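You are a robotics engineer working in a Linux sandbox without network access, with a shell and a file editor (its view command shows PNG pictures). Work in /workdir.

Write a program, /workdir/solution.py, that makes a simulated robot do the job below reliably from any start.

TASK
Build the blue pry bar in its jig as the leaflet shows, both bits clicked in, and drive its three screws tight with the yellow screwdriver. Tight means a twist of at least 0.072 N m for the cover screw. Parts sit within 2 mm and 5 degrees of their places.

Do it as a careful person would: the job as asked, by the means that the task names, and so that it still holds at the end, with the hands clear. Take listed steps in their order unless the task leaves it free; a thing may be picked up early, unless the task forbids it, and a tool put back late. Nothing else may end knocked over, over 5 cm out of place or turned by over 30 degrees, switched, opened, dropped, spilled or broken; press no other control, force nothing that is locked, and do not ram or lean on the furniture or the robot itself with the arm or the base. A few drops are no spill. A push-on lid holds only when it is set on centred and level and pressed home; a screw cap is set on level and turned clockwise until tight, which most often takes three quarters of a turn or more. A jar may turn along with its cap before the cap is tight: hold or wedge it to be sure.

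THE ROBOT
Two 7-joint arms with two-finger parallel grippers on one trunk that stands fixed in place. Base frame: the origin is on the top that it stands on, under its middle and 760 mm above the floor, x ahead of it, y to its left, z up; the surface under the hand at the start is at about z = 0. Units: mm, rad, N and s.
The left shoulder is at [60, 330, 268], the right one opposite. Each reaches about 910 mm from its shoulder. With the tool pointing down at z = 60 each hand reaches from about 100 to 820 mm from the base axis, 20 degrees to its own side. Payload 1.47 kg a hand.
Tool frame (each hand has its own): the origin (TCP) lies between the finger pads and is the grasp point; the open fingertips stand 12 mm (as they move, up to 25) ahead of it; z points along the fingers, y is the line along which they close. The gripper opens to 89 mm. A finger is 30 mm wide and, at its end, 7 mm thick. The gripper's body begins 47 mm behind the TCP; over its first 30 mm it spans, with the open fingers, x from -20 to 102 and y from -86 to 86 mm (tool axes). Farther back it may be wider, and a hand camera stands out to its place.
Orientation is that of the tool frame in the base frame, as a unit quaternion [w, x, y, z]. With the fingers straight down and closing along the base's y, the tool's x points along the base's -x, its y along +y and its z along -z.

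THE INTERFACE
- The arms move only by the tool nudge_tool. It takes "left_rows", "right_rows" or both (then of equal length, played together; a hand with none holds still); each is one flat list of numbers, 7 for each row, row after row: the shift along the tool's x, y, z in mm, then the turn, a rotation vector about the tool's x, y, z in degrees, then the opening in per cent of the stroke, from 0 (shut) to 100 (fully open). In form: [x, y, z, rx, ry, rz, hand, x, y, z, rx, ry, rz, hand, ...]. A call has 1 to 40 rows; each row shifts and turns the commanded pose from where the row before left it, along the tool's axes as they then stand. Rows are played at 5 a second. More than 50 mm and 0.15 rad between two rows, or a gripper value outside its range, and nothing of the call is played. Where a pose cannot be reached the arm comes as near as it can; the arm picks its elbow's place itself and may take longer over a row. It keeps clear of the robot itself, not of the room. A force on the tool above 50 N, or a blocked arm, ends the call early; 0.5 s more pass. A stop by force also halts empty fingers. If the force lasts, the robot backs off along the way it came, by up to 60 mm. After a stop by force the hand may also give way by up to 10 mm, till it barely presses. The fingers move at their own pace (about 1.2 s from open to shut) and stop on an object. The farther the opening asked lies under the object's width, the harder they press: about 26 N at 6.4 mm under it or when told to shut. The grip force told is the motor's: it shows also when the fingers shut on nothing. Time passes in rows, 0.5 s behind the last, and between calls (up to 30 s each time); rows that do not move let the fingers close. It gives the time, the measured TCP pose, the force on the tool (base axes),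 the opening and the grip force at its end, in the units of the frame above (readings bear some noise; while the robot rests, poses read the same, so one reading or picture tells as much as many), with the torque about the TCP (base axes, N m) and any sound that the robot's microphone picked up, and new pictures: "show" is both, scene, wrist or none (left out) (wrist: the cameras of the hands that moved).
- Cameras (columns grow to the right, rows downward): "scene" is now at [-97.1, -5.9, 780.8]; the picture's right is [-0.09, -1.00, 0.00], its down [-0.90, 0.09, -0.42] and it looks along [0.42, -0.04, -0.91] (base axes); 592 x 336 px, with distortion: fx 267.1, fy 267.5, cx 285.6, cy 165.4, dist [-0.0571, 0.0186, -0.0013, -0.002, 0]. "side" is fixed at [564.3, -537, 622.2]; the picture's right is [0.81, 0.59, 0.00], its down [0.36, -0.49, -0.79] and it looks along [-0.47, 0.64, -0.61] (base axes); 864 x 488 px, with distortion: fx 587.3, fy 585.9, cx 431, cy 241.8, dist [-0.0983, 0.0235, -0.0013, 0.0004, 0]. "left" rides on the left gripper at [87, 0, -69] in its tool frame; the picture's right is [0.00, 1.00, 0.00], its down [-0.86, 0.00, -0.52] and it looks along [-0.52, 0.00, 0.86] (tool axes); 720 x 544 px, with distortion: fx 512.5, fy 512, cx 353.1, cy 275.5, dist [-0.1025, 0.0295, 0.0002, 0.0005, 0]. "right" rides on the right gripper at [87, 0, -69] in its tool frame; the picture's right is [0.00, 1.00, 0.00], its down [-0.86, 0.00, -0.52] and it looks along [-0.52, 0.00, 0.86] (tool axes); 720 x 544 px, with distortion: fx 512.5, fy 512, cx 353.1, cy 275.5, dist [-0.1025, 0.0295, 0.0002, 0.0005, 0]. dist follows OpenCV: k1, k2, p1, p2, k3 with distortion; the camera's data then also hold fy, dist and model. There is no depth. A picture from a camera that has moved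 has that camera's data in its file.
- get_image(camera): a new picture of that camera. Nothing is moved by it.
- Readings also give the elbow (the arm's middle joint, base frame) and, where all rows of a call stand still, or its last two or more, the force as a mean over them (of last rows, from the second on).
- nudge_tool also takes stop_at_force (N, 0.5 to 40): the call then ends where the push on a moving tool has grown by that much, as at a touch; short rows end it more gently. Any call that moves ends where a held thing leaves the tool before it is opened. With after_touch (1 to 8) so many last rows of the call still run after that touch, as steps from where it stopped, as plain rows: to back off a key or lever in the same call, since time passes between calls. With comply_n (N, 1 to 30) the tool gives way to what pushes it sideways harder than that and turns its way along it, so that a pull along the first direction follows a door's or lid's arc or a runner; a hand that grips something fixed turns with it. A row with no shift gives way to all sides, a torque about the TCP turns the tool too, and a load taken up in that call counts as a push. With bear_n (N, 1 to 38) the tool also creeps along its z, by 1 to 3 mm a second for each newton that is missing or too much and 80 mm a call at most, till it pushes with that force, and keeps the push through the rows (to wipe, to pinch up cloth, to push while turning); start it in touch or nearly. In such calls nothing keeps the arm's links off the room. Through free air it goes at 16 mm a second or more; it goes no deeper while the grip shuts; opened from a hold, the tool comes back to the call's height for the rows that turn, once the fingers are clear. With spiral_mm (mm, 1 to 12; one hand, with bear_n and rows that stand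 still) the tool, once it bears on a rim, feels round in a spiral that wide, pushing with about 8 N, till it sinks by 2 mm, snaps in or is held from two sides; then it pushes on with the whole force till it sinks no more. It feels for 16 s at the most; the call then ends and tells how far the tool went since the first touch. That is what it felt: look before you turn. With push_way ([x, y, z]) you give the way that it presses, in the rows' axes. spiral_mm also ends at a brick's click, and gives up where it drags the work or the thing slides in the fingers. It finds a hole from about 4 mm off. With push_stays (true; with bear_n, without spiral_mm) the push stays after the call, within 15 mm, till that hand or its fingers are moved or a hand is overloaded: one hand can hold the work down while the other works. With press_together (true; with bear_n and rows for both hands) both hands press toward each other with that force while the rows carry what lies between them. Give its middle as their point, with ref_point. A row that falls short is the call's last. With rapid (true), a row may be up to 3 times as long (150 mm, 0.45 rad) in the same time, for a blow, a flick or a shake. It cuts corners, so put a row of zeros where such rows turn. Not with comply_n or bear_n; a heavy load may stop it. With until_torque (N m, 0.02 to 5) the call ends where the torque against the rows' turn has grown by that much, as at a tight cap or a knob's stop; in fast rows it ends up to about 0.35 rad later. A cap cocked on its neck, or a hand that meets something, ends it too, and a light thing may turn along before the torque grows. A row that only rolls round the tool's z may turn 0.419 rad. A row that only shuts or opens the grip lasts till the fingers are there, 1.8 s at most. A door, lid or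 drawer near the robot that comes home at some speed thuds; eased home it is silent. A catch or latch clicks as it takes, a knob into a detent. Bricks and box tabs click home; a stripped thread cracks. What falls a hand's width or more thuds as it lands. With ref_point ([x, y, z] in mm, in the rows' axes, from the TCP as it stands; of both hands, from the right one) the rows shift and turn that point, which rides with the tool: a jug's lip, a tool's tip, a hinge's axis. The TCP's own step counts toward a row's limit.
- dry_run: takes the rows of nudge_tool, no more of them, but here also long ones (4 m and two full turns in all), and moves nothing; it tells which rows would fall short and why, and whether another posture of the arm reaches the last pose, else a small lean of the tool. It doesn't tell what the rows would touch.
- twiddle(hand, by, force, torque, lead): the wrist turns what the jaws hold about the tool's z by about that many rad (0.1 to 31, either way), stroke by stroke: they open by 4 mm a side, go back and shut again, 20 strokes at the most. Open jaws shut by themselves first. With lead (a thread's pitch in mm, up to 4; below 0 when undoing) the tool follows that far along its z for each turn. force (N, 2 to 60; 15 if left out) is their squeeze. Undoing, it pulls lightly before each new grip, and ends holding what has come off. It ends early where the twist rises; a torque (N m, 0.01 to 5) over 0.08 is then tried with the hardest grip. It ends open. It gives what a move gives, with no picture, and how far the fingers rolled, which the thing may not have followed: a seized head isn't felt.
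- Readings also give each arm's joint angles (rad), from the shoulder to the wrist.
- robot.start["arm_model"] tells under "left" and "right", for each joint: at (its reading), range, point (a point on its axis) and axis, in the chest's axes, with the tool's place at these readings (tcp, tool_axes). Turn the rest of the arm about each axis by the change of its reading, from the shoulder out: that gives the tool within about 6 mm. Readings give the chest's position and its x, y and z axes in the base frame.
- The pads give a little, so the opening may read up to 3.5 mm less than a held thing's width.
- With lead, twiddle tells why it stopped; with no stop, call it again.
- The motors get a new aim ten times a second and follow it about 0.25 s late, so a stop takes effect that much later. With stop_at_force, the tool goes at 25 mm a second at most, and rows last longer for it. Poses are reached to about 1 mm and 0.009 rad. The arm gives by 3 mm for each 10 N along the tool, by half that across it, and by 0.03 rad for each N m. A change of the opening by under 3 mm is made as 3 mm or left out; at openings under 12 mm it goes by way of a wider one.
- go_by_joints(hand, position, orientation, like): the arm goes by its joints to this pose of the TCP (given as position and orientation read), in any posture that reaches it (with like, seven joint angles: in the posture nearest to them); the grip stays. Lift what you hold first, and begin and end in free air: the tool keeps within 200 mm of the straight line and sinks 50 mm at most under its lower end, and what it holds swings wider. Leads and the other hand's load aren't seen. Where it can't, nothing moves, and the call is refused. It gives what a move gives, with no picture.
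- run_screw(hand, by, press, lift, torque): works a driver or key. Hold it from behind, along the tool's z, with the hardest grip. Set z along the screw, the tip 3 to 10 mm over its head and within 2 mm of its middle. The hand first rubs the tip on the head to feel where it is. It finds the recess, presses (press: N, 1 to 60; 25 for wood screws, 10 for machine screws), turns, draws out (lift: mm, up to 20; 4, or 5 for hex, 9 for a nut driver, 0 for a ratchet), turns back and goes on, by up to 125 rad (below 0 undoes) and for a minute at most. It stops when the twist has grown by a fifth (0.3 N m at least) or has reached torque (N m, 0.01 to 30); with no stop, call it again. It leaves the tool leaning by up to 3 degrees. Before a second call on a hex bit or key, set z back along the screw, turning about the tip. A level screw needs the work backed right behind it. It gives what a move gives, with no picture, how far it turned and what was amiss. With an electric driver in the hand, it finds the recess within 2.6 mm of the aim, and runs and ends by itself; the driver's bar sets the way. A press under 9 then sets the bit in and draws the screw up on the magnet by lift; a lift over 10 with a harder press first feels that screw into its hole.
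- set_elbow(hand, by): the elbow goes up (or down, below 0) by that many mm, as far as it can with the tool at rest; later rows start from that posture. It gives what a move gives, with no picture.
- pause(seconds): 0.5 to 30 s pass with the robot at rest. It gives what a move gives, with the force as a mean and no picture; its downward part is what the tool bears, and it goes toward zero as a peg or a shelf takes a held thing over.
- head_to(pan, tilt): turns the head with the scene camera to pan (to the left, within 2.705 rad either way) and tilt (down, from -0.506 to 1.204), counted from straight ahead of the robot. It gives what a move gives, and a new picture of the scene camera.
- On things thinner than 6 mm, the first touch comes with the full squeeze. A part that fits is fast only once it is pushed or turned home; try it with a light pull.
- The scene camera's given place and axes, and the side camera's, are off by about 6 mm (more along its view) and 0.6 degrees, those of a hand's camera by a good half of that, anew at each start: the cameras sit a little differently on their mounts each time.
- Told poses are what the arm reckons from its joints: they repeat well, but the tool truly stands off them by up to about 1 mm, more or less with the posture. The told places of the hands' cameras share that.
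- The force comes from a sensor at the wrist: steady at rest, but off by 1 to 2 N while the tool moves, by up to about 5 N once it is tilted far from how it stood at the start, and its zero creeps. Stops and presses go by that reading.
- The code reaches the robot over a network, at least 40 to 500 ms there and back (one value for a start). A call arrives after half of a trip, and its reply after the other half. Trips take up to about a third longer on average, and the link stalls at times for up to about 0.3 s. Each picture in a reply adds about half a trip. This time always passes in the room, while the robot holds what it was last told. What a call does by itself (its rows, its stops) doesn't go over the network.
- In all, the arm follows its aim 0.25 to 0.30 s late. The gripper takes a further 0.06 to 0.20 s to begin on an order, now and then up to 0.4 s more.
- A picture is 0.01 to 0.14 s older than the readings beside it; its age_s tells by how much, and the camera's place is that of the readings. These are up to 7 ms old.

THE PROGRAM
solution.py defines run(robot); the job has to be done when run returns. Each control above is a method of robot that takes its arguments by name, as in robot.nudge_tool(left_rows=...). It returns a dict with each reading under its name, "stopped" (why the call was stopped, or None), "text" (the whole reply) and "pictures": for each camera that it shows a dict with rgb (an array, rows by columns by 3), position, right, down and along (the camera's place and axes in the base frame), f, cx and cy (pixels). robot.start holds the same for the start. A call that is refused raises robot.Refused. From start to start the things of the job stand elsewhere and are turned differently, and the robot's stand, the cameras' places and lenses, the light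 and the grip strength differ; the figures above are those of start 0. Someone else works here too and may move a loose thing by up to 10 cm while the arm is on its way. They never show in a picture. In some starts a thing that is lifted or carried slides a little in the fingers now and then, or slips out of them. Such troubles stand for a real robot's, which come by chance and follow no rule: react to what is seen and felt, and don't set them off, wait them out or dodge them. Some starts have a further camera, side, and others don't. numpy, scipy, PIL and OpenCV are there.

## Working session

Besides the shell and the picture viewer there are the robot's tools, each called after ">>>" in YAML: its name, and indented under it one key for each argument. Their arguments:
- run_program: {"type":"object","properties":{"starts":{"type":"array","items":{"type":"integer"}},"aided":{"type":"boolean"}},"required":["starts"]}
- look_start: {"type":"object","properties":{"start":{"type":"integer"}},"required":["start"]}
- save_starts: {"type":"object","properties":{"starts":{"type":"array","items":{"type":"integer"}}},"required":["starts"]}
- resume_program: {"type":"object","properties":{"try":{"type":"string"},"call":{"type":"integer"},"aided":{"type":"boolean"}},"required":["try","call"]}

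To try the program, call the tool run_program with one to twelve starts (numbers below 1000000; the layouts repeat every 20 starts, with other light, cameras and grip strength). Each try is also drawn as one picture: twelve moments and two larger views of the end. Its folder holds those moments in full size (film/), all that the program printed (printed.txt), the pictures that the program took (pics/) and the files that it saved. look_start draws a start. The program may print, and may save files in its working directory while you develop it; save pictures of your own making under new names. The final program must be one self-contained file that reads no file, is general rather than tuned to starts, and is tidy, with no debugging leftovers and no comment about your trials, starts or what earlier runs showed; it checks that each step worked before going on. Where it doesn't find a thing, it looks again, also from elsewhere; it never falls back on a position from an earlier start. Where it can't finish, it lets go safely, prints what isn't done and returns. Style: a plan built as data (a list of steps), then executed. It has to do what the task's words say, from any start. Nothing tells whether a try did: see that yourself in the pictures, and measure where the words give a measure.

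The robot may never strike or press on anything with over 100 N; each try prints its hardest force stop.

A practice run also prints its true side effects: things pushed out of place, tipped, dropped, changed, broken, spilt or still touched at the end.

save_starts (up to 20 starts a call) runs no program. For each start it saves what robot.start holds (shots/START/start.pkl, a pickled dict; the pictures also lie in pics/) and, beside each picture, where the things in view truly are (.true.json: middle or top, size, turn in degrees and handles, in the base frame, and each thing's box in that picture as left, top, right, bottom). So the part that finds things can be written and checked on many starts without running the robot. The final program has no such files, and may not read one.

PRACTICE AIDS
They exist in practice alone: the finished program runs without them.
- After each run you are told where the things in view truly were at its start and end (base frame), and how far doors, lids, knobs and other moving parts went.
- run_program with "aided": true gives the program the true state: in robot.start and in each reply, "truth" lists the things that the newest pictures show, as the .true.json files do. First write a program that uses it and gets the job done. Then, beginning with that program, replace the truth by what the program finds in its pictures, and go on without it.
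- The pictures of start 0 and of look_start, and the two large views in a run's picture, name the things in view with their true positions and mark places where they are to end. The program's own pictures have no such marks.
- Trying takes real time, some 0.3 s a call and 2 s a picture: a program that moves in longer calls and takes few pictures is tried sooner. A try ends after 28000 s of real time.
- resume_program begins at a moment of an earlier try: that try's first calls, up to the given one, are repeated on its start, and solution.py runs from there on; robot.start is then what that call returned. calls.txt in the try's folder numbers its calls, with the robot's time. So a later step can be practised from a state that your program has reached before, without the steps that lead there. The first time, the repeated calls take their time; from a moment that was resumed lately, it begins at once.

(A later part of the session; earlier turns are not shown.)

```bash
cd /workdir; sed -n 520,720p dev/m_job.py
```

```text
        need(found and found[0][0] > .2, 'the screwdriver is not where it was')
        hand.opening = 52
        second = hand.look(raised(at_height(levelled(found[0][1]), 16) @ grasp @ pose((-50, 0, 0)), 50))
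        T, share = refine([first, second], shape, found[0][1], (3, 3, 3, .01, 3, 3))
        dbg('  second', share, T)
        need(share > .25, 'the screwdriver is not where it was')
        if self.driver_home is None:
            self.driver_home = T
        hand.go(raised(levelled(T) @ grasp, 50))
        self.pick_up('screwdriver', T, levelled(T) @ grasp, DRIVER_WIDTHS['left'], 14)

    def see_driver(self, view, T, others=()):
        """The screwdriver's pose in the picture, from a rough one."""
        shape = SHAPES['screwdriver']
        start = view.search(shape, T, offsets((9, 1.5), (2, 1), (6, 1.5), None, (6, 1.5), None), 3, others)[0]
        T, share = max((refine([view], shape, T, (3, 1.5, 2, .01, 2, 1), others, (6, 4, 3, 2, 2), S) for S in (T, start)),
                       key=lambda t: t[1])
        dbg('  driver', share, inv(view.tool) @ T)
        need(share > .2, 'the screwdriver is not in the fingers')
        return T

    def hand_over(self, giver, taker):
        """Passes the screwdriver from one hand to the other."""
        offer = HANDOVER @ inv(giver.held)
        view = giver.look(*self.travel(pose(offer[:3, 3] + 110 * UP * (giver is self.right), pointing_down(80)), 150), offer)
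        giver.held = inv(view.tool) @ self.see_driver(view, view.tool @ giver.held)
        giver.go(HANDOVER @ inv(giver.held))
        driver = giver.at @ giver.held
        goal = driver @ DRIVER_GRASPS[taker.name]
        self.hand = None
        self.swing_by(taker, STATIONS[1:2] if taker.parked else [])
        taker.parked = False
        taker.swing_to(pose((270, 230 * taker.side, 300), pointing_down(80)))
        taker.opening = 60
        taker.go(goal @ pose((0, 0, -75)), goal @ pose((0, 0, -40)))
        need(taker.feel(goal, 5, 3) < 4, 'a finger met the screwdriver')
        held = inv(taker.at) @ driver
        taker.grip(0)
        dbg('  taken', taker.gap, taker.force)
        need(abs(taker.gap - DRIVER_WIDTHS[taker.name]) < 3, 'the fingers missed the screwdriver')
        held[1, 3] = 0
        taker.load, taker.held = giver.load, held
        giver.let_go(26)
        giver.go(giver.aim @ pose((0, 0, -80)), step=15)
        self.park(giver)
        self.hand = taker

    def take_driver(self):
        """Gets the screwdriver into the right hand, along its fingers."""
        if not self.right.load:
            self.use(self.right)
            self.lift_driver()
            self.hand_over(self.left, self.right)

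    def see_tip(self):
        """Where the screwdriver's point is in the tool frame, from its outline against the bare top of the jig."""
        hand = self.right
        tip = carry(hand.held, (DRIVER_LENGTH, 0, 0))
        for _ in range(2):
            ground = carry(self.jig, (-18, 22, 16))
            R = pointing_down(bearing(ground - hand.shoulder))
            view = hand.look(pose(ground + R @ (38 * unit(hand.mount[:3, 3] - tip) - tip), R))
            hand.held = inv(view.tool) @ self.see_driver(view, view.tool @ hand.held)
            rough = pose((*tip[:2], carry(hand.held, (DRIVER_LENGTH, 0, 0))[2]))
            T = view.search(SHAPES['tip'], view.tool @ rough, offsets((9, .4), (3, .4), None, None, None, None), 1)[0]
            T, share = refine([view], SHAPES['tip'], T, (1, 1, .01, .01, .01, .01), reaches=(2, 2))
            tip, moved_by = (inv(view.tool) @ T)[:3, 3], apart(inv(view.tool) @ T, rough)
            dbg('  tip', share, tip, carry(hand.held, (DRIVER_LENGTH, 0, 0)))
            self.see_jig([view], [(SHAPES['screwdriver'], view.tool @ hand.held)])
            if share > .4 and moved_by < 4:
                break
        need(share > .4, "the screwdriver's tip is not in sight")
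        return tip

    def drive(self, name):
        """Turns the screw till the twist is reached, and again to see that it holds."""
        hand = self.right
        self.take_driver()
        self.hand = None
        self.use(hand)
        tip = self.see_tip()

        def over(height):
            head = carry(self.jig @ self.built[name], (0, 0, 16 + height))
            R = pointing_down(bearing(head - hand.shoulder))
            return pose(head - R @ tip, R)

        hand.go(at_height(hand.aim, over(16)[2, 3]))
        view = hand.look(over(16))
        self.see_jig([view], [(SHAPES['screwdriver'], view.tool @ hand.held)])
        hand.go(over(6))
        hand.land(over(6), tip, .7)
        hand.look()
        dbg('  aim', carry(hand.at, tip), carry(over(6), tip), hand.room(hand.at))
        stops = 0
        for _ in range(6):
            hand.read(self.robot.run_screw(hand='right', by=60, press=10, lift=4, torque=TWIST))
            hand.reset()
            stopped, turned = hand.reply['stopped'], hand.reply['turned']
            height = carry(inv(self.jig @ BAR) @ hand.at, tip)[2]
            dbg('  turned', turned, stopped, height, carry(hand.at, tip), angle(hand.at[:3, 2], -UP), hand.gap,
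                [l for l in hand.reply['text'].split('\n') if not l.startswith(('left', 'right_', 'chest', 'head', 'turned', 'stopped'))])
            need(not stopped or 'twist has grown' in stopped, f'the {name} could not be turned: {stopped}')
            stops = stops + 1 if stopped and turned < 1 else int(bool(stopped))
            if stops == 2:
                break
        hand.look(raised(hand.aim, 10))
        need(stops == 2, f'the {name} does not come tight')

    def lay_down(self):
        """Puts what the working hand holds back where it lay."""
        hand = self.hand
        goal = hand.source @ inv(hand.held)
        hand.go(*self.travel(raised(goal, 14), 150 if hand.load == 'screwdriver' else CARRY), step=30)
        hand.feel(raised(goal, -1), 3.5)
        hand.let_go(14 if hand.load == 'screwdriver' else 8)
        hand.go(raised(hand.aim, 30), step=8)

    def return_driver(self):
        self.hand = None
        self.use(self.right)
        self.hand_over(self.right, self.left)
        self.left.source = self.driver_home
        self.lay_down()

    def clear_hands(self):
        for hand in (self.left, self.right):
            self.park(hand)

    # ---- after trouble

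    def recover(self):
        """Puts down a part that is still held, lifts the hand and finds the jig afresh."""
        hand = self.hand
        if hand and hand.load and hand.gap < 3:
            hand.load = None
        if hand and hand.load and hand is not self.right or hand and hand.load in PARTS:
            self.lay_down()
        elif hand and not hand.load:
            hand.let_go(8)
            hand.go(raised(hand.aim, 30), step=8)
        self.surveyed = []
        self.find_jig()


PLAN = [
    ('find the jig', Job.find_jig),
    ('make room at the jig', Job.make_room),
    ('lay the back plate in the jig', Job.fit, 'back plate'),
    ('set the core over the pins', Job.fit, 'core'),
    ('lay the red bit in the rear pocket', Job.fit, 'red bit'),
    ('click the red bit in', Job.click, 'red bit'),
    ('lay the green bit in the front pocket', Job.fit, 'green bit'),
    ('click the green bit in', Job.click, 'green bit'),
    ('set the cover plate over the pins', Job.fit, 'cover plate'),
    ('set the clip on the rear pin', Job.fit, 'clip'),
    ('set the rear screw in its hole', Job.fit, 'rear screw'),
    ('set the middle screw in its hole', Job.fit, 'middle screw'),
    ('set the front screw in its hole', Job.fit, 'front screw'),
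    ('drive the rear screw tight', Job.drive, 'rear screw'),
    ('drive the middle screw tight', Job.drive, 'middle screw'),
    ('drive the front screw tight', Job.drive, 'front screw'),
    ('slide the jig back', Job.slide_jig_back),
    ('put the screwdriver back', Job.return_driver),
    ('take the hands clear', Job.clear_hands),
]
TRIES = 5


def carry_out(job, action, *args):
    """Tries a step a few times; gives what stood in its way, or None once it has worked."""
    trouble = None
    for _ in range(TRIES):
        try:
            if trouble:
                job.recover()
            action(job, *args)
            return None
        except (Trouble, job.robot.Refused) as error:
            trouble = error
            dbg('TROUBLE', error)
    return trouble


def run(robot):
    job = Job(robot)
    for n, (what, *step) in enumerate(PLAN):
        trouble = carry_out(job, *step)
        if trouble:
            print(f'Stopped because {trouble}. Not done: ' + '; '.join(what for what, *_ in PLAN[n:]) + '.')
            return
    print('The pry bar is built.')
```

```bash
cd /workdir; cat dev/m_head.py dev/m_motion.py
```

```text
import copy

import cv2
import numpy as np
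from scipy.spatial import ConvexHull
from scipy.spatial.transform import Rotation


# ---------------------------------------------------------------- poses (4 x 4 matrices; mm and degrees)

def rot(axis, degrees):
    return Rotation.from_euler(axis, degrees, degrees=True).as_matrix()


def turn(vector):
    """The rotation matrix of a rotation vector in degrees."""
    return Rotation.from_rotvec(np.array(vector, float), degrees=True).as_matrix()


def turn_of(R):
    return Rotation.from_matrix(R).as_rotvec(degrees=True)


def pose(p=(0, 0, 0), R=None):
    T = np.eye(4)
    T[:3, 3] = p
    if R is not None:
        T[:3, :3] = R
    return T


def flat(x, y, z, yaw=0.):
    return pose((x, y, z), rot('z', yaw))


def inv(T):
    return pose(-T[:3, :3].T @ T[:3, 3], T[:3, :3].T)


def carry(T, points):
    return np.asarray(points, float) @ T[:3, :3].T + T[:3, 3]


def raised(T, dz):
    return pose((0, 0, dz)) @ T


def norm(v):
    return np.linalg.norm(v, axis=-1)


def unit(v):
    v = np.asarray(v, float)
    return v / np.maximum(norm(v), 1e-9)[..., None]


def wrap(degrees):
    return (degrees + 180.) % 360. - 180.


def bearing(v):
    return float(np.degrees(np.arctan2(v[1], v[0])))


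def angle(a, b):
    return float(np.degrees(np.arccos(np.clip(unit(a) @ unit(b), -1, 1))))


def steps(reach, step):
    """Evenly spaced values from -reach to reach, 0 among them."""
    n = int(np.ceil(reach / step))
    return np.arange(-n, n + 1) * float(step)


UP = np.array([0., 0., 1.])


# ---------------------------------------------------------------- moving a hand

class Trouble(Exception):
    """A step did not work."""


FLIP = np.diag([1., -1., -1.])
SHOULDERS = {'left': np.array([60., 330., 268.]), 'right': np.array([60., -330., 268.])}
MOUNT = pose((87, 0, -69), rot('y', -31.17) @ rot('z', 90))
STROKE = 88.9
HAND_CORNERS = [(x, side * y, z) for x, y, z in ((-15, 25, 25), (15, 25, 25), (-20, 86, -47), (20, 86, -47), (102, 25, -47))
                for side in (-1, 1)]
LANDING = np.diag([.35] * 3 + [.13] * 3) ** 2


def pointing_down(yaw, lean=0.):
    """Tool axes with the camera toward yaw; lean swings the fingers toward that side."""
    return rot('z', yaw) @ rot('y', -lean) @ FLIP


def heading(R):
    """The yaw of pointing_down that is nearest to these tool axes."""
    _, _, z, w = Rotation.from_matrix(R @ FLIP).as_quat()
    return wrap(np.degrees(2 * np.arctan2(z, w)))


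class Hand:
    """One arm. Rows count from the commanded pose, which is not told, so it is kept here as aim.

    load names the thing in its fingers, held is that thing's pose in the tool frame, source the pose it lay at.
    """

    def __init__(self, robot, name):
        self.robot, self.name, self.shoulder = robot, name, SHOULDERS[name]
        self.side = 1 if name == 'left' else -1
        self.mount, self.tint, self.opening = MOUNT, None, STROKE
        self.load = self.held = self.source = None
        self.parked, self.leaflet = False, np.inf
        self.read(robot.start)
        self.reset()

    def read(self, reply):
        w, x, y, z = reply[self.name + '_orientation']
        self.at = pose(reply[self.name + '_position'], Rotation.from_quat([x, y, z, w]).as_matrix())
        self.gap = reply[self.name + '_finger_gap']
        self.force = np.array(reply[self.name + '_wrist_force'])
        self.joints = np.array(reply[self.name + '_joint angles'])
        self.reply = reply

    def radius(self, p):
        return float(norm((p - self.shoulder)[:2]))

    def twist(self, T):
        """How far the camera's side is turned from pointing away from the shoulder."""
        return wrap(heading(T[:3, :3]) - bearing(T[:3, 3] - self.shoulder))

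    def room(self, *poses):
        """About how many mm the arm has to spare at the worst of these poses."""
        spare = []
        for T in poses:
            tcp, body, wrist, camera = carry(T, [(0, 0, 0), (0, 0, -130), (0, 0, -247), (102, 0, -69)])
            x, _, z = carry(T, HAND_CORNERS).T
            other = (body - self.shoulder * (1, -1, 1))[:2]
            spare += [self.radius(body) - np.interp(tcp[2], (45, 105, 210), (194, 178, 154)),
                      norm(other) - np.interp(abs(other[1]), (15, 70), (169, 144)) - np.interp(tcp[2], (105, 210), (0, 28)),
                      (self.leaflet + .72 * z - x).min(),
                      min(norm((camera - self.shoulder * (1, y, 1))[:2]) for y in (-1, 1)) - 110,
                      norm(camera[:2]) - 100, norm(body[:2]) - 125, 715 - self.radius(wrist), 2 * (168 - abs(self.twist(T))),
                      640 - np.hypot(self.radius(wrist) - 76, wrist[2] - self.shoulder[2])]
        return float(min(spare))

    def posture(self, T):
        """Joint angles near those that reach T with the elbow up."""
        out = T[:3, 3] - 247 * T[:3, 2] - self.shoulder
        r, z = norm(out[:2]) - 76, out[2]
        d = np.clip(np.hypot(r, z), 150, 640)
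        lift = np.pi / 2 - np.arctan2(z, r) - np.arccos((297.7 ** 2 + d * d - 351.2 ** 2) / (2 * 297.7 * d)) - .177
        bend = np.arccos((d * d - 297.7 ** 2 - 351.2 ** 2) / (2 * 297.7 * 351.2)) + .4
        roll = np.radians(np.clip(self.twist(T), -170, 170))
        return [float(a) for a in (-self.side * np.radians(bearing(out)), lift, 0, bend, 0, np.pi - lift - bend, self.side * roll)]

    def path(self, A, B, step=45., swing=8.):
        """Poses on the straight way from A to B, turning the way round that the wrist allows."""
        ends = [bearing(T[:3, 3] - self.shoulder) + self.twist(T) for T in (A, B)]
        if abs(ends[1] - ends[0]) > 345:
            ends[1] = ends[0] + wrap(ends[1] - ends[0])
        first, last = (rot('z', -h) @ T[:3, :3] for h, T in zip(ends, (A, B)))
        tilt, shift = turn_of(last @ first.T), B[:3, 3] - A[:3, 3]
        n = int(np.ceil(max(1, norm(shift) / step, (abs(ends[1] - ends[0]) + norm(tilt)) / swing)))
        return [pose(A[:3, 3] + shift * t, rot('z', ends[0] + (ends[1] - ends[0]) * t) @ turn(tilt * t) @ first)
                for t in np.arange(1, n + 1) / n]

    def rows(self, start, poses):
        rows = []
        for T in poses:
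            D = inv(start) @ T
            rows += [*D[:3, 3], *turn_of(D[:3, :3]), 100 * self.opening / STROKE]
            start = T
        return {self.name + '_rows': [float(v) for v in rows]}

    def play(self, poses, free=True, **options):
        """Plays up to 40 poses and says whether the last was reached; free means that nothing is touched."""
        start, goal = self.aim, poses[-1]
        self.read(self.robot.nudge_tool(**self.rows(start, poses), **options))
        stopped = self.reply['stopped'] or 'out of reach' in self.reply['text']
        if stopped:
            way = unit(goal[:3, 3] - start[:3, 3])
            goal = pose(way * ((self.at - goal)[:3, 3] @ way)) @ goal
            self.doubt[:3, :3] += 2 * np.outer(way, way)
        self.follow(goal, free and not stopped)
        if 'now the measured' in self.reply['text']:
            self.reset()
        return not stopped

    def follow(self, goal, weigh):
        """Takes goal as the new aim; a Kalman filter mends it from where the tool came to rest."""
        shift = (goal - self.aim)[:3, 3]
        F = np.eye(6)
        F[:3, 3:] = np.radians(np.cross(np.eye(3), shift)).T
        self.aim, self.doubt = goal, F @ self.doubt @ F.T + LANDING / 300
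        miss = np.r_[(self.at - goal)[:3, 3], turn_of(self.at[:3, :3] @ goal[:3, :3].T)]
        if norm(miss[:3]) > 3 or norm(miss[3:]) > 1.5:
            self.reset()
        elif weigh and norm(shift) > 1:
            gain = self.doubt @ np.linalg.inv(self.doubt + LANDING)
            self.doubt = self.doubt - gain @ self.doubt
            mend = gain @ miss
            self.aim = pose(goal[:3, 3] + mend[:3], turn(mend[3:]) @ goal[:3, :3])

    def reset(self):
        self.aim, self.doubt = self.at, 2 * LANDING

    def go(self, *goals, step=45., swing=8., **options):
        """Goes through these poses in straight lines."""
        poses = []
        for goal in goals:
            poses += self.path(poses[-1] if poses else self.aim, goal, step, swing)
        poses.append(poses[-1])
        while poses:
            part, poses = poses[:40], poses[40:]
            if not self.play(part, **({} if poses else options)):
                raise Trouble(f'the {self.name} hand stopped short: {self.reply["stopped"] or "out of reach"}')

    def feel(self, goal, force, step=1.2):
        """Goes slowly toward goal until it touches something; gives how many mm short it came to rest."""
        shift = goal[:3, 3] - self.aim[:3, 3]
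        self.play(self.path(self.aim, goal, max(step, norm(shift) / 38)) + [goal], False, stop_at_force=force)
        return float((goal - self.at)[:3, 3] @ unit(shift))

    def touch(self, goal, force):
        """As feel, but ends bearing lightly on what it met."""
        way = unit((goal - self.aim)[:3, 3])
        short = self.feel(goal, force)
        if self.reply['stopped']:
            self.play([pose(1.1 * way) @ self.aim] * 2, False)
        return short

    def land(self, goal, point, within):
        """Rises a little and comes down again, till this point of the tool is so near its place at goal."""
        for _ in range(8):
            miss = (carry(goal, point) - carry(self.at, point)) * (1, 1, 0)
            if norm(miss) < within:
                return
            aim = pose(.7 * miss) @ self.aim
            self.go(raised(aim, 2), aim)

    def swing_to(self, T):
        """Goes to T by the joints, elbow up; for high, free air only."""
        x, y, z, w = Rotation.from_matrix(T[:3, :3]).as_quat()
        self.read(self.robot.go_by_joints(hand=self.name, position=[float(v) for v in T[:3, 3]],
                                          orientation=[float(v) for v in (w, x, y, z)], like=self.posture(T)))
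        self.reset()

    def grip(self, opening):
        self.opening = opening
        self.play([self.aim] * 2, False)

    def let_go(self, margin):
        self.grip(min(self.gap + margin, STROKE))
        self.load = None

    def view(self):
        return View(self.reply['pictures'][self.name], self.at, self.gap, self.mount, self.tint)

    def look(self, *goals):
        self.go(*goals or [self.aim], show='wrist')
        return self.view()
```

```bash
cd /workdir; cat dev/m_vision.py dev/m_find.py
```

```text
# ---------------------------------------------------------------- fitting shapes to pictures

def moved(T, x):
    """T shifted by x[:3] and turned by x[3:], both along its own axes."""
    return T @ pose(x[:3], turn(x[3:6]))


def pick(image, uv):
    """The image's values at these pixel places."""
    grid = uv.reshape(-1, uv.shape[-2], 2).astype(np.float32)
    rows = [cv2.remap(image, g[..., 0], g[..., 1], cv2.INTER_LINEAR) for g in np.array_split(grid, 1 + len(grid) // 30000)]
    return np.concatenate(rows).reshape(uv.shape[:-1] + image.shape[2:])


class View:
    """One picture of a hand's camera, with the poses of the camera and of the tool."""

    def __init__(self, picture, tool, gap, mount, tint):
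        self.rgb, self.tool, self.gap, self.tint = picture['rgb'], tool, gap, tint
        self.camera = tool @ mount
        self.focus = np.array([picture['f'], picture.get('fy', picture['f'])], float)
        self.centre = np.array([picture['cx'], picture['cy']], float)
        self.dist = np.array(picture.get('dist', np.zeros(5)), float)
        self.size = np.array(self.rgb.shape[1::-1])
        self.smooth = cv2.GaussianBlur(self.rgb.astype(np.float32), (0, 0), .7)
        self.blinds = [(fingers(gap), tool)]
        self.cache = {}

    def project(self, points, camera=None):
        q = carry(inv(self.camera if camera is None else camera), points)
        x, y = (np.clip(q[..., i] / np.maximum(q[..., 2], 1e-3), -1.5, 1.5) for i in (0, 1))
        k1, k2, p1, p2, k3 = self.dist
        r = x * x + y * y
        g = 1 + r * (k1 + r * (k2 + r * k3))
        bent = np.stack([x * g + 2 * p1 * x * y + p2 * (r + 2 * x * x), y * g + p1 * (r + 2 * y * y) + 2 * p2 * x * y], -1)
        return bent * self.focus + self.centre

    def sees(self, points, others=(), slack=.35):
        """Which points lie in the picture with neither a finger nor one of the other (shape, pose) before them."""
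        uv = self.project(points)
        seen = ((uv > 4) & (uv < self.size - 5)).all(-1)
        for shape, T in [*self.blinds, *others]:
            start, eye = carry(inv(T), points), carry(inv(T), self.camera[:3, 3])
            for planes in shape.solids:
                height = start @ planes[:, :3].T + planes[:, 3]
                rate = eye @ planes[:, :3].T + planes[:, 3] - height
                cross = -(height + slack) / np.where(abs(rate) < 1e-9, 1e-9, rate)
                enter = np.where(rate <= -1e-9, cross, 0).max(1).clip(0)
                leave = np.where(rate > -1e-9, cross, 1).min(1)
                seen &= leave <= enter
        return seen

    def edges(self, shape, T, others=()):
        """The points and tangents, in the shape's frame, of the edges that show when it stands at T."""
        e = shape.edges
        sight = unit(carry(inv(T), self.camera[:3, 3]) - e[:, :3])
        a, b = (sight * e[:, 6:9]).sum(1) > 0, (sight * e[:, 9:12]).sum(1) > 0
        e = e[((a != b) | (a & b & (e[:, 12] > 0))) & (abs((sight * e[:, 3:6]).sum(1)) < .97)]
        if len(e):
            e = e[self.sees(carry(T, e[:, :3]), [(shape, T), *others])]
        return e[:, :3], e[:, 3:6]

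    def normals(self, T, points, tangents):
        uv = self.project(carry(T, points))
        along = unit(self.project(carry(T, points + .1 * tangents)) - uv)
        return uv, np.c_[-along[:, 1], along[:, 0]]

    def seek(self, uv, normals, reach):
        """How far along each normal the picture's nearest strong edge lies, and how strong it is."""
        s = steps(reach + 1, .5)
        line = uv[:, None] + normals[:, None] * s[None, :, None]
        across = np.c_[normals[:, 1], -normals[:, 0]][:, None]
        profile = sum(pick(self.smooth, line + k * across) for k in (-1, 0, 1)) / 3
        slope = norm(profile[:, 2:] - profile[:, :-2]) / np.sqrt(profile[:, 1:-1].mean(2) + 20) * 11
        peak = (slope[:, 1:-1] >= slope[:, :-2]) & (slope[:, 1:-1] > slope[:, 2:])
        worth = peak * np.sqrt(slope[:, 1:-1]) * np.exp(-.6 * (s[2:-2] / reach) ** 2)
        i, n = worth.argmax(1) + 1, np.arange(len(uv))
        a, b, c = slope[n, i - 1], slope[n, i], slope[n, i + 1]
        return s[i + 1] + (.25 * (a - c) / np.minimum(a - 2 * b + c, -1e-6)).clip(-.5, .5), b * peak.any(1)

    def edge_maps(self, spread):
        """For eight ways that an edge may face, how clearly there is one within so many pixels (0 to 1)."""
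        if spread not in self.cache:
            self.cache[spread] = edge_maps(self.smooth, spread)
        return self.cache[spread]

    def search(self, shape, T, offsets, spread, others=()):
        """Of the poses that these offsets make of T, the one whose edges match best, and its score."""
        points, tangents = self.edges(shape, T, others)
        if len(points) < 8:
            return T, 0.
        keep = np.unique(np.linspace(0, len(points) - 1, 160).astype(int))
        points, tangents = points[keep], tangents[keep]
        way = facing(self.normals(T, points, tangents)[1])
        offsets = np.array(offsets, float)
        shifted = np.einsum('kij,nj->kni', turn(offsets[:, 3:]), points) + offsets[:, None, :3]
        uv = np.rint(self.project(carry(T, shifted))).astype(int).clip(0, self.size - 1)
        score = self.edge_maps(spread)[way, uv[..., 1], uv[..., 0]].mean(1)
        return moved(T, offsets[score.argmax()]), float(score.max())


def facing(normals):
    return np.rint(np.arctan2(normals[:, 1], normals[:, 0]) / np.pi * 8).astype(int) % 8


def edge_maps(image, spread):
    gx, gy = (cv2.Sobel(image, cv2.CV_32F, *d, scale=1 / 8) for d in ((1, 0), (0, 1)))
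    gain = 121 / (image.mean(2) + 20)
    xx, xy, yy = ((a * b).sum(2) * gain for a, b in ((gx, gx), (gx, gy), (gy, gy)))
    strength = np.sqrt(xx + yy) + 1e-6
    crest = (strength / cv2.dilate(strength, np.ones((3, 3), np.uint8))) ** 2
    level = strength ** 2 / (strength ** 2 + 9 ** 2) * crest
    maps = []
    for a in np.arange(8) * np.pi / 8:
        agree = ((xx - yy) * np.cos(2 * a) + 2 * xy * np.sin(2 * a)) / strength ** 2
        m = (level * agree.clip(0) ** 2).astype(np.float32)
        if spread:
            disc = cv2.getStructuringElement(cv2.MORPH_ELLIPSE, (2 * spread + 1,) * 2)
            m = cv2.GaussianBlur(cv2.dilate(m, disc), (0, 0), .5 * spread)
        maps.append(m)
    return np.array(maps)


def offsets(*ranges):
    """All combinations of (reach, step) along x, y, z and about x, y, z; None stands for no change."""
    axes = [steps(*r) if r else [0.] for r in ranges]
    return np.stack(np.meshgrid(*axes, indexing='ij'), -1).reshape(-1, 6)


def solve(residuals, x, sigma, width, rounds=4):
    """Robust Gauss-Newton with a prior of zero mean and these standard deviations on x."""
    for _ in range(rounds):
        r = residuals(x)
        J = np.array([(residuals(x + 1e-3 * d) - r) / 1e-3 for d in np.eye(len(x))]).T
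        w = 1 / (1 + (r / width) ** 2) ** 2 / (3 * width) ** 2
        H = J.T @ (J * w[:, None]) + np.diag(sigma ** -2.)
        x = x - np.linalg.solve(H, J.T @ (w * r) + x / sigma ** 2)
    return x


def matches(view, shape, T, reach, others=()):
    """Edge points of the shape at T with the places and normals of the picture's edges next to them."""
    points, tangents = view.edges(shape, T, others)
    if not len(points):
        return points, np.zeros((0, 2)), np.zeros((0, 2)), np.zeros(0)
    uv, normals = view.normals(T, points, tangents)
    away, strength = view.seek(uv, normals, reach)
    found = strength > 7
    return points[found], (uv + normals * away[:, None])[found], normals[found], np.where(found, away, np.inf)


def refine(views, shape, T, sigma, others=(), reaches=(4, 3, 2, 2), start=None):
    """The pose near T that fits the pictures best, and the share of its edges that the last one shows there."""
    x = np.zeros(6)
    if start is not None:
        D = inv(T) @ start
        x = np.r_[D[:3, 3], turn_of(D[:3, :3])]
    for reach in reaches:
        found = [(view, *matches(view, shape, moved(T, x), reach, others)[:3]) for view in views]
        if len(found[-1][1]) < 8:
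            return T, 0.

        def residuals(x):
            at = moved(T, x)
            return np.concatenate([((view.project(carry(at, points)) - uv) * normals).sum(1)
                                   for view, points, uv, normals in found])
        x = solve(residuals, x, np.array(sigma, float), max(.7, reach / 2.5))
    away = matches(views[-1], shape, moved(T, x), 2, others)[3]
    return moved(T, x), float((abs(away) < 1).sum() / (len(away) + 5))


def calibrate(views):
    """The camera's true pose on its hand, from the outline of the open fingers, and how well that was seen."""
    view = copy.copy(views[0])
    view.smooth, view.cache, view.blinds = np.max([v.smooth for v in views], 0), {}, []
    outline = fingers(view.gap)
    outline.solids = []
    T = view.search(outline, view.tool, offsets(*[(12, 1.2)] * 3, None, None, None), 4)[0]
    T, share = refine([view], outline, T, (5, 5, 5, .2, .2, .2), reaches=(6, 4, 3, 2, 2))
    return inv(T) @ view.camera, share


# ---------------------------------------------------------------- finding things

def ramp(v, low, high):
    return ((v - low) / (high - low)).clip(0, 1)


def hues(rgb, tint):
    """Red over green, yellow over blue, and how much yellower than halfway from wood to brass the pixels are."""
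    r, g, b = np.moveaxis(np.log(rgb + 4), -1, 0)
    rosy, warm = r - g - tint[0], (r + g) / 2 - b - tint[1]
    return rosy, warm, .36 * np.tanh(warm / .92) - rosy


def tint_of(views):
    """The camera's colour cast, from pictures of the dark bench with the wooden board on it."""
    rgb = np.vstack([v.smooth[:340:3, ::3].reshape(-1, 3) for v in views])
    tint = np.median(hues(rgb, (.1, .2))[:2], 1)
    rosy, warm, brassy = hues(rgb, tint)
    wood = (warm > .4) & (abs(brassy + .05) < .13) & (rgb.max(1) > 100)
    if wood.sum() > 300:
        tint[0] -= np.median(brassy[wood]) + .05
    return tint


def colours(rgb, tint):
    """For each colour's name, how well these pixels show it (0 to 1)."""
    rosy, warm, brassy = hues(rgb, tint)
    lit = ramp(rgb.max(-1), 30, 55)
    return {'blue': lit * ramp(-warm, .15, .35) * ramp(-rosy, .08, .22),
            'red': lit * ramp(rosy - .5 * warm, .1, .25) * ramp(rosy, .1, .25),
            'green': lit * ramp(-rosy, .06, .16) * ramp(warm, -.2, -.05),
            'yellow': lit * ramp(warm, .35, .6) * ramp(brassy, .03, .08) * ramp(rosy, -.17, -.07),
            'gold': lit * ramp(warm, .15, .35) * ramp(brassy, -.035, .015) * ramp(rosy, -.15, -.05),
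            'wood': lit * ramp(warm, .25, .45) * ramp(-brassy, -.04, 0) * ramp(brassy, -.25, -.17),
            'grey': ramp(rgb.max(-1), 50, 85) * ramp(-abs(warm), -.45, -.25) * ramp(-abs(rosy), -.25, -.15)}


def agreement(shares, names):
    """One score from the shares of each group of spots that show their colour."""
    weights = np.array([.4 if name.startswith('not') else 1. for name in names])
    return np.exp(np.tensordot(weights / weights.sum(), np.log(.1 + .9 * np.array(shares)), 1))


def colour_score(view, shape, T, others=()):
    shares = []
    for name, spots in shape.spots:
        points = carry(T, spots)
        has = colours(pick(view.smooth, view.project(points)[None])[0], view.tint)[name.split()[-1]]
        shares.append(np.where(view.sees(points, others), 1 - has if name.startswith('not') else has, .5).mean())
    return float(agreement(shares, [name for name, _ in shape.spots]))


def plan_view(view, area, z, grain):
    """The picture as seen from straight above on the level z: places, pixels, and which of them are in view."""
    x0, x1, y0, y1 = area
    places = np.stack(np.broadcast_arrays(np.arange(x0, x1, grain)[:, None], np.arange(y0, y1, grain), z), -1)
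    coarse = places[::4, ::4]
    seen = view.sees(coarse.reshape(-1, 3)).reshape(coarse.shape[:2]).repeat(4, 0).repeat(4, 1)
    return places, pick(view.smooth, view.project(places)), seen[:places.shape[0], :places.shape[1]]


def distinct(ranked, count, gap, twist=25):
    """The first so many of these (score, pose) that are not near a better one."""
    kept = []
    for score, T in ranked:
        if all(norm((T - K)[:2, 3]) > gap or angle(T[:3, 0], K[:3, 0]) > twist for _, K in kept):
            kept.append((score, T))
            if len(kept) == count:
                break
    return kept


def by_colour(view, shape, area, level, count):
    """Level poses at which the shape's colours and outline match the picture best."""
    names, spots = zip(*shape.spots)
    reach = norm(np.vstack(spots)[:, :2]).max()
    grain, anchor = (1. if reach > 40 else .5), spots[0][len(spots[0]) // 2]
    places, rgb, seen = plan_view(view, area, level + anchor[2], grain)
    maps, rim = colours(rgb, view.tint), int(2.2 * reach / grain) + 20
    stride = 3 if names[0] == 'blue' else 2
    seeds = np.argwhere((maps[names[0]] * seen)[::stride, ::stride] > .4) * stride
    maps = {name: np.pad(np.where(seen, maps[name.split()[-1]], .5), rim, constant_values=.5) for name in set(names)}
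    yaws = np.arange(0, 360, np.degrees(2.5 * grain / reach))

    def cells(seeds, points, yaw):
        return tuple((seeds[:, None] + rim + np.rint(((points - anchor) @ rot('z', yaw).T)[:, :2] / grain).astype(int)).T)
    scores = np.zeros((len(yaws), len(seeds)))
    for i, yaw in enumerate(yaws):
        shares = [maps[name][cells(seeds, points, yaw)].mean(0) for name, points in shape.spots]
        scores[i] = agreement([1 - has if name.startswith('not') else has for name, has in zip(names, shares)], names)
    outline = shape.edges[(abs(shape.edges[:, 2] - anchor[2]) < 3) & (abs(shape.edges[:, 5]) < .3)]
    outline = outline[::1 + len(outline) // 80]
    edges = np.pad(np.where(seen, edge_maps(rgb, 2), .3), ((0, 0), (rim, rim), (rim, rim)), constant_values=.3)
    scores *= scores > .45
    for i, yaw in enumerate(yaws):
        likely = scores[i].nonzero()[0]
        ways = facing((outline[:, 3:6] @ rot('z', yaw).T)[:, :2] * (1, -1))
        scores[i, likely] *= .3 + edges[(ways[:, None], *cells(seeds[likely], outline[:, :3], yaw))].mean(0)
    best = zip(*np.unravel_index(np.argsort(-scores, None)[:1500], scores.shape))
    return distinct(((scores[i, j], flat(*places[tuple(seeds[j])], yaws[i]) @ pose(-anchor)) for i, j in best if scores[i, j]), count, 6)


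def settle(view, shape, T, others=(), slack=4., depth=8.):
    """Fits the shape to the picture from a rough pose; gives a score and the pose."""
    centre = shape.corners.mean(0)
    reach = norm(shape.corners - centre).max()
    sight = view.camera[:3, 3] - carry(T, centre)
    pixel = norm(sight) / view.focus[0]
    spread = int(np.clip(round(slack / pixel / 3), 1, 4))
    step = 1.3 * spread * pixel
    swing = np.degrees(step / reach)
    grid = offsets((slack, step), (slack, step), None, None, None, (min(3 * swing, 12), swing))
    stride = step * norm(sight) / reach
    tries = [view.search(shape, pose(unit(sight) * d) @ T, grid, spread, others)
             for d in (steps(depth, stride) if depth > stride / 2 else [0])]
    start = max(tries, key=lambda t: t[1])[0]
    T, share = refine([view], shape, start, (5, 5, 3, 1.5, 1.5, 5), others, (spread + 2, 3, 2, 2))
    return share * colour_score(view, shape, T, others), T


def find_shape(view, shape, area, levels, others=()):
    """Poses that the shape may have in the picture, as (score, pose), the best first."""
    rough = [T for z in levels for _, T in by_colour(view, shape, area, z, 5)]
    return distinct(sorted((settle(view, shape, T, others) for T in rough), key=lambda t: -t[0]), 4, 6)


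def find_heads(view, area, levels):
    """Bright, grey discs of the size of a screw's head, as (score, pose) with the head at each of these levels."""
    eye, z = view.camera[:3, 3], np.median(levels)
    grain = max(.3, .6 * (eye[2] - z) / view.focus[0])
    places, rgb, seen = plan_view(view, area, z, grain)
    light = np.log(rgb[..., 2] + 15)
    grey = colours(rgb, view.tint)['grey'].astype(np.float32)
    inner, outer = (cv2.blur(light, (int(width / grain) | 1,) * 2) for width in (6, 13))
    seeds = np.argwhere(seen & (inner > outer + .02))
    if not len(seeds):
        return []

    def ring(image, radius):
        a = np.arange(16) * np.pi / 8
        return pick(image, seeds[:, None, ::-1] + radius / grain * np.c_[np.cos(a), np.sin(a)]).T
    rim, ground = np.maximum(ring(light, 3.1), ring(light, 3.7)), np.minimum(ring(light, 4.7), ring(light, 5.3))
    step = (rim - ground).mean(0)
    even = ramp(step / (rim.std(0) + .02), 1, 7) * ramp(step / (rim.std(0) + ground.std(0) + .03), .5, 3.5)
    recess = ramp(rim.mean(0) - np.sort(ring(light, 1.9), 0)[:5].mean(0), -.12, .1)
    score = np.zeros_like(light)
    score[tuple(seeds.T)] = np.sqrt(even) * recess * ring(grey, 3.2).mean(0)
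    peaks = np.argwhere((score == cv2.dilate(score, np.ones((11, 11), np.uint8))) & (score > .15))
    peaks = peaks[np.argsort(-score[tuple(peaks.T)])[:14]]
    return [(float(score[i, j]), pose(eye + (places[i, j] - eye) * (level - eye[2]) / (z - eye[2]) - 16 * UP))
            for i, j in peaks for level in levels]


def find_board(views, area):
    """Points around the rim of the wooden board."""
    plans = [plan_view(view, area, 8, 3.) for view in views]
    wood = np.max([colours(rgb, view.tint)['wood'] * seen for view, (_, rgb, seen) in zip(views, plans)], 0) > .5
    rims = cv2.findContours(wood.astype(np.uint8), cv2.RETR_EXTERNAL, cv2.CHAIN_APPROX_NONE)[0]
    if not rims:
        return np.zeros((0, 3))
    j, i = max(rims, key=cv2.contourArea)[:, 0].T
    return plans[0][0][i, j]


def find_leaflet(views):
    """The x at which the bright leaflet rises behind the work."""
    plans = [plan_view(view, (270, 460, -190, 30), 0, 2.) for view in views]
    light = np.min([np.where(seen, rgb.mean(2), 255) for _, rgb, seen in plans], 0)
    level = np.log(np.percentile(light, 10, axis=1) + 10)
    rise = level[4:] - level[:-4]
    return float(plans[0][0][3 + np.argmax(rise > .65 * rise.max()), 0, 0])


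def band_shift(view, colour, T):
    """How far along its axis a bit lies from T, by its coloured band; and how plainly that shows."""
    xs = steps(14, .1)
    points = carry(T, [[(x - 3.05, y, 3.2) for x in xs] for y in steps(1.4, .7)])
    r, g, b = np.log(pick(view.smooth, view.project(points)).mean(0) + 6).T
    hue = r - g if colour == 'red' else g - (r + b) / 2
    plain = np.convolve(hue, np.r_[[-1 / 50] * 25, [1 / 53] * 53, [-1 / 50] * 25], 'valid')
    return float(xs[51 + plain.argmax()]), float(plain.max())


def colour_middle(view, colour, T, reach, ys):
    """Where along the x of T the middle of a patch of this colour lies."""
    xs = steps(reach, .1)
    points = carry(T, [[(x, y, 0) for x in xs] for y in ys])
    has = colours(pick(view.smooth, view.project(points)), view.tint)[colour].sum(0)
    return float(has @ xs / (has.sum() + 1e-6))
```

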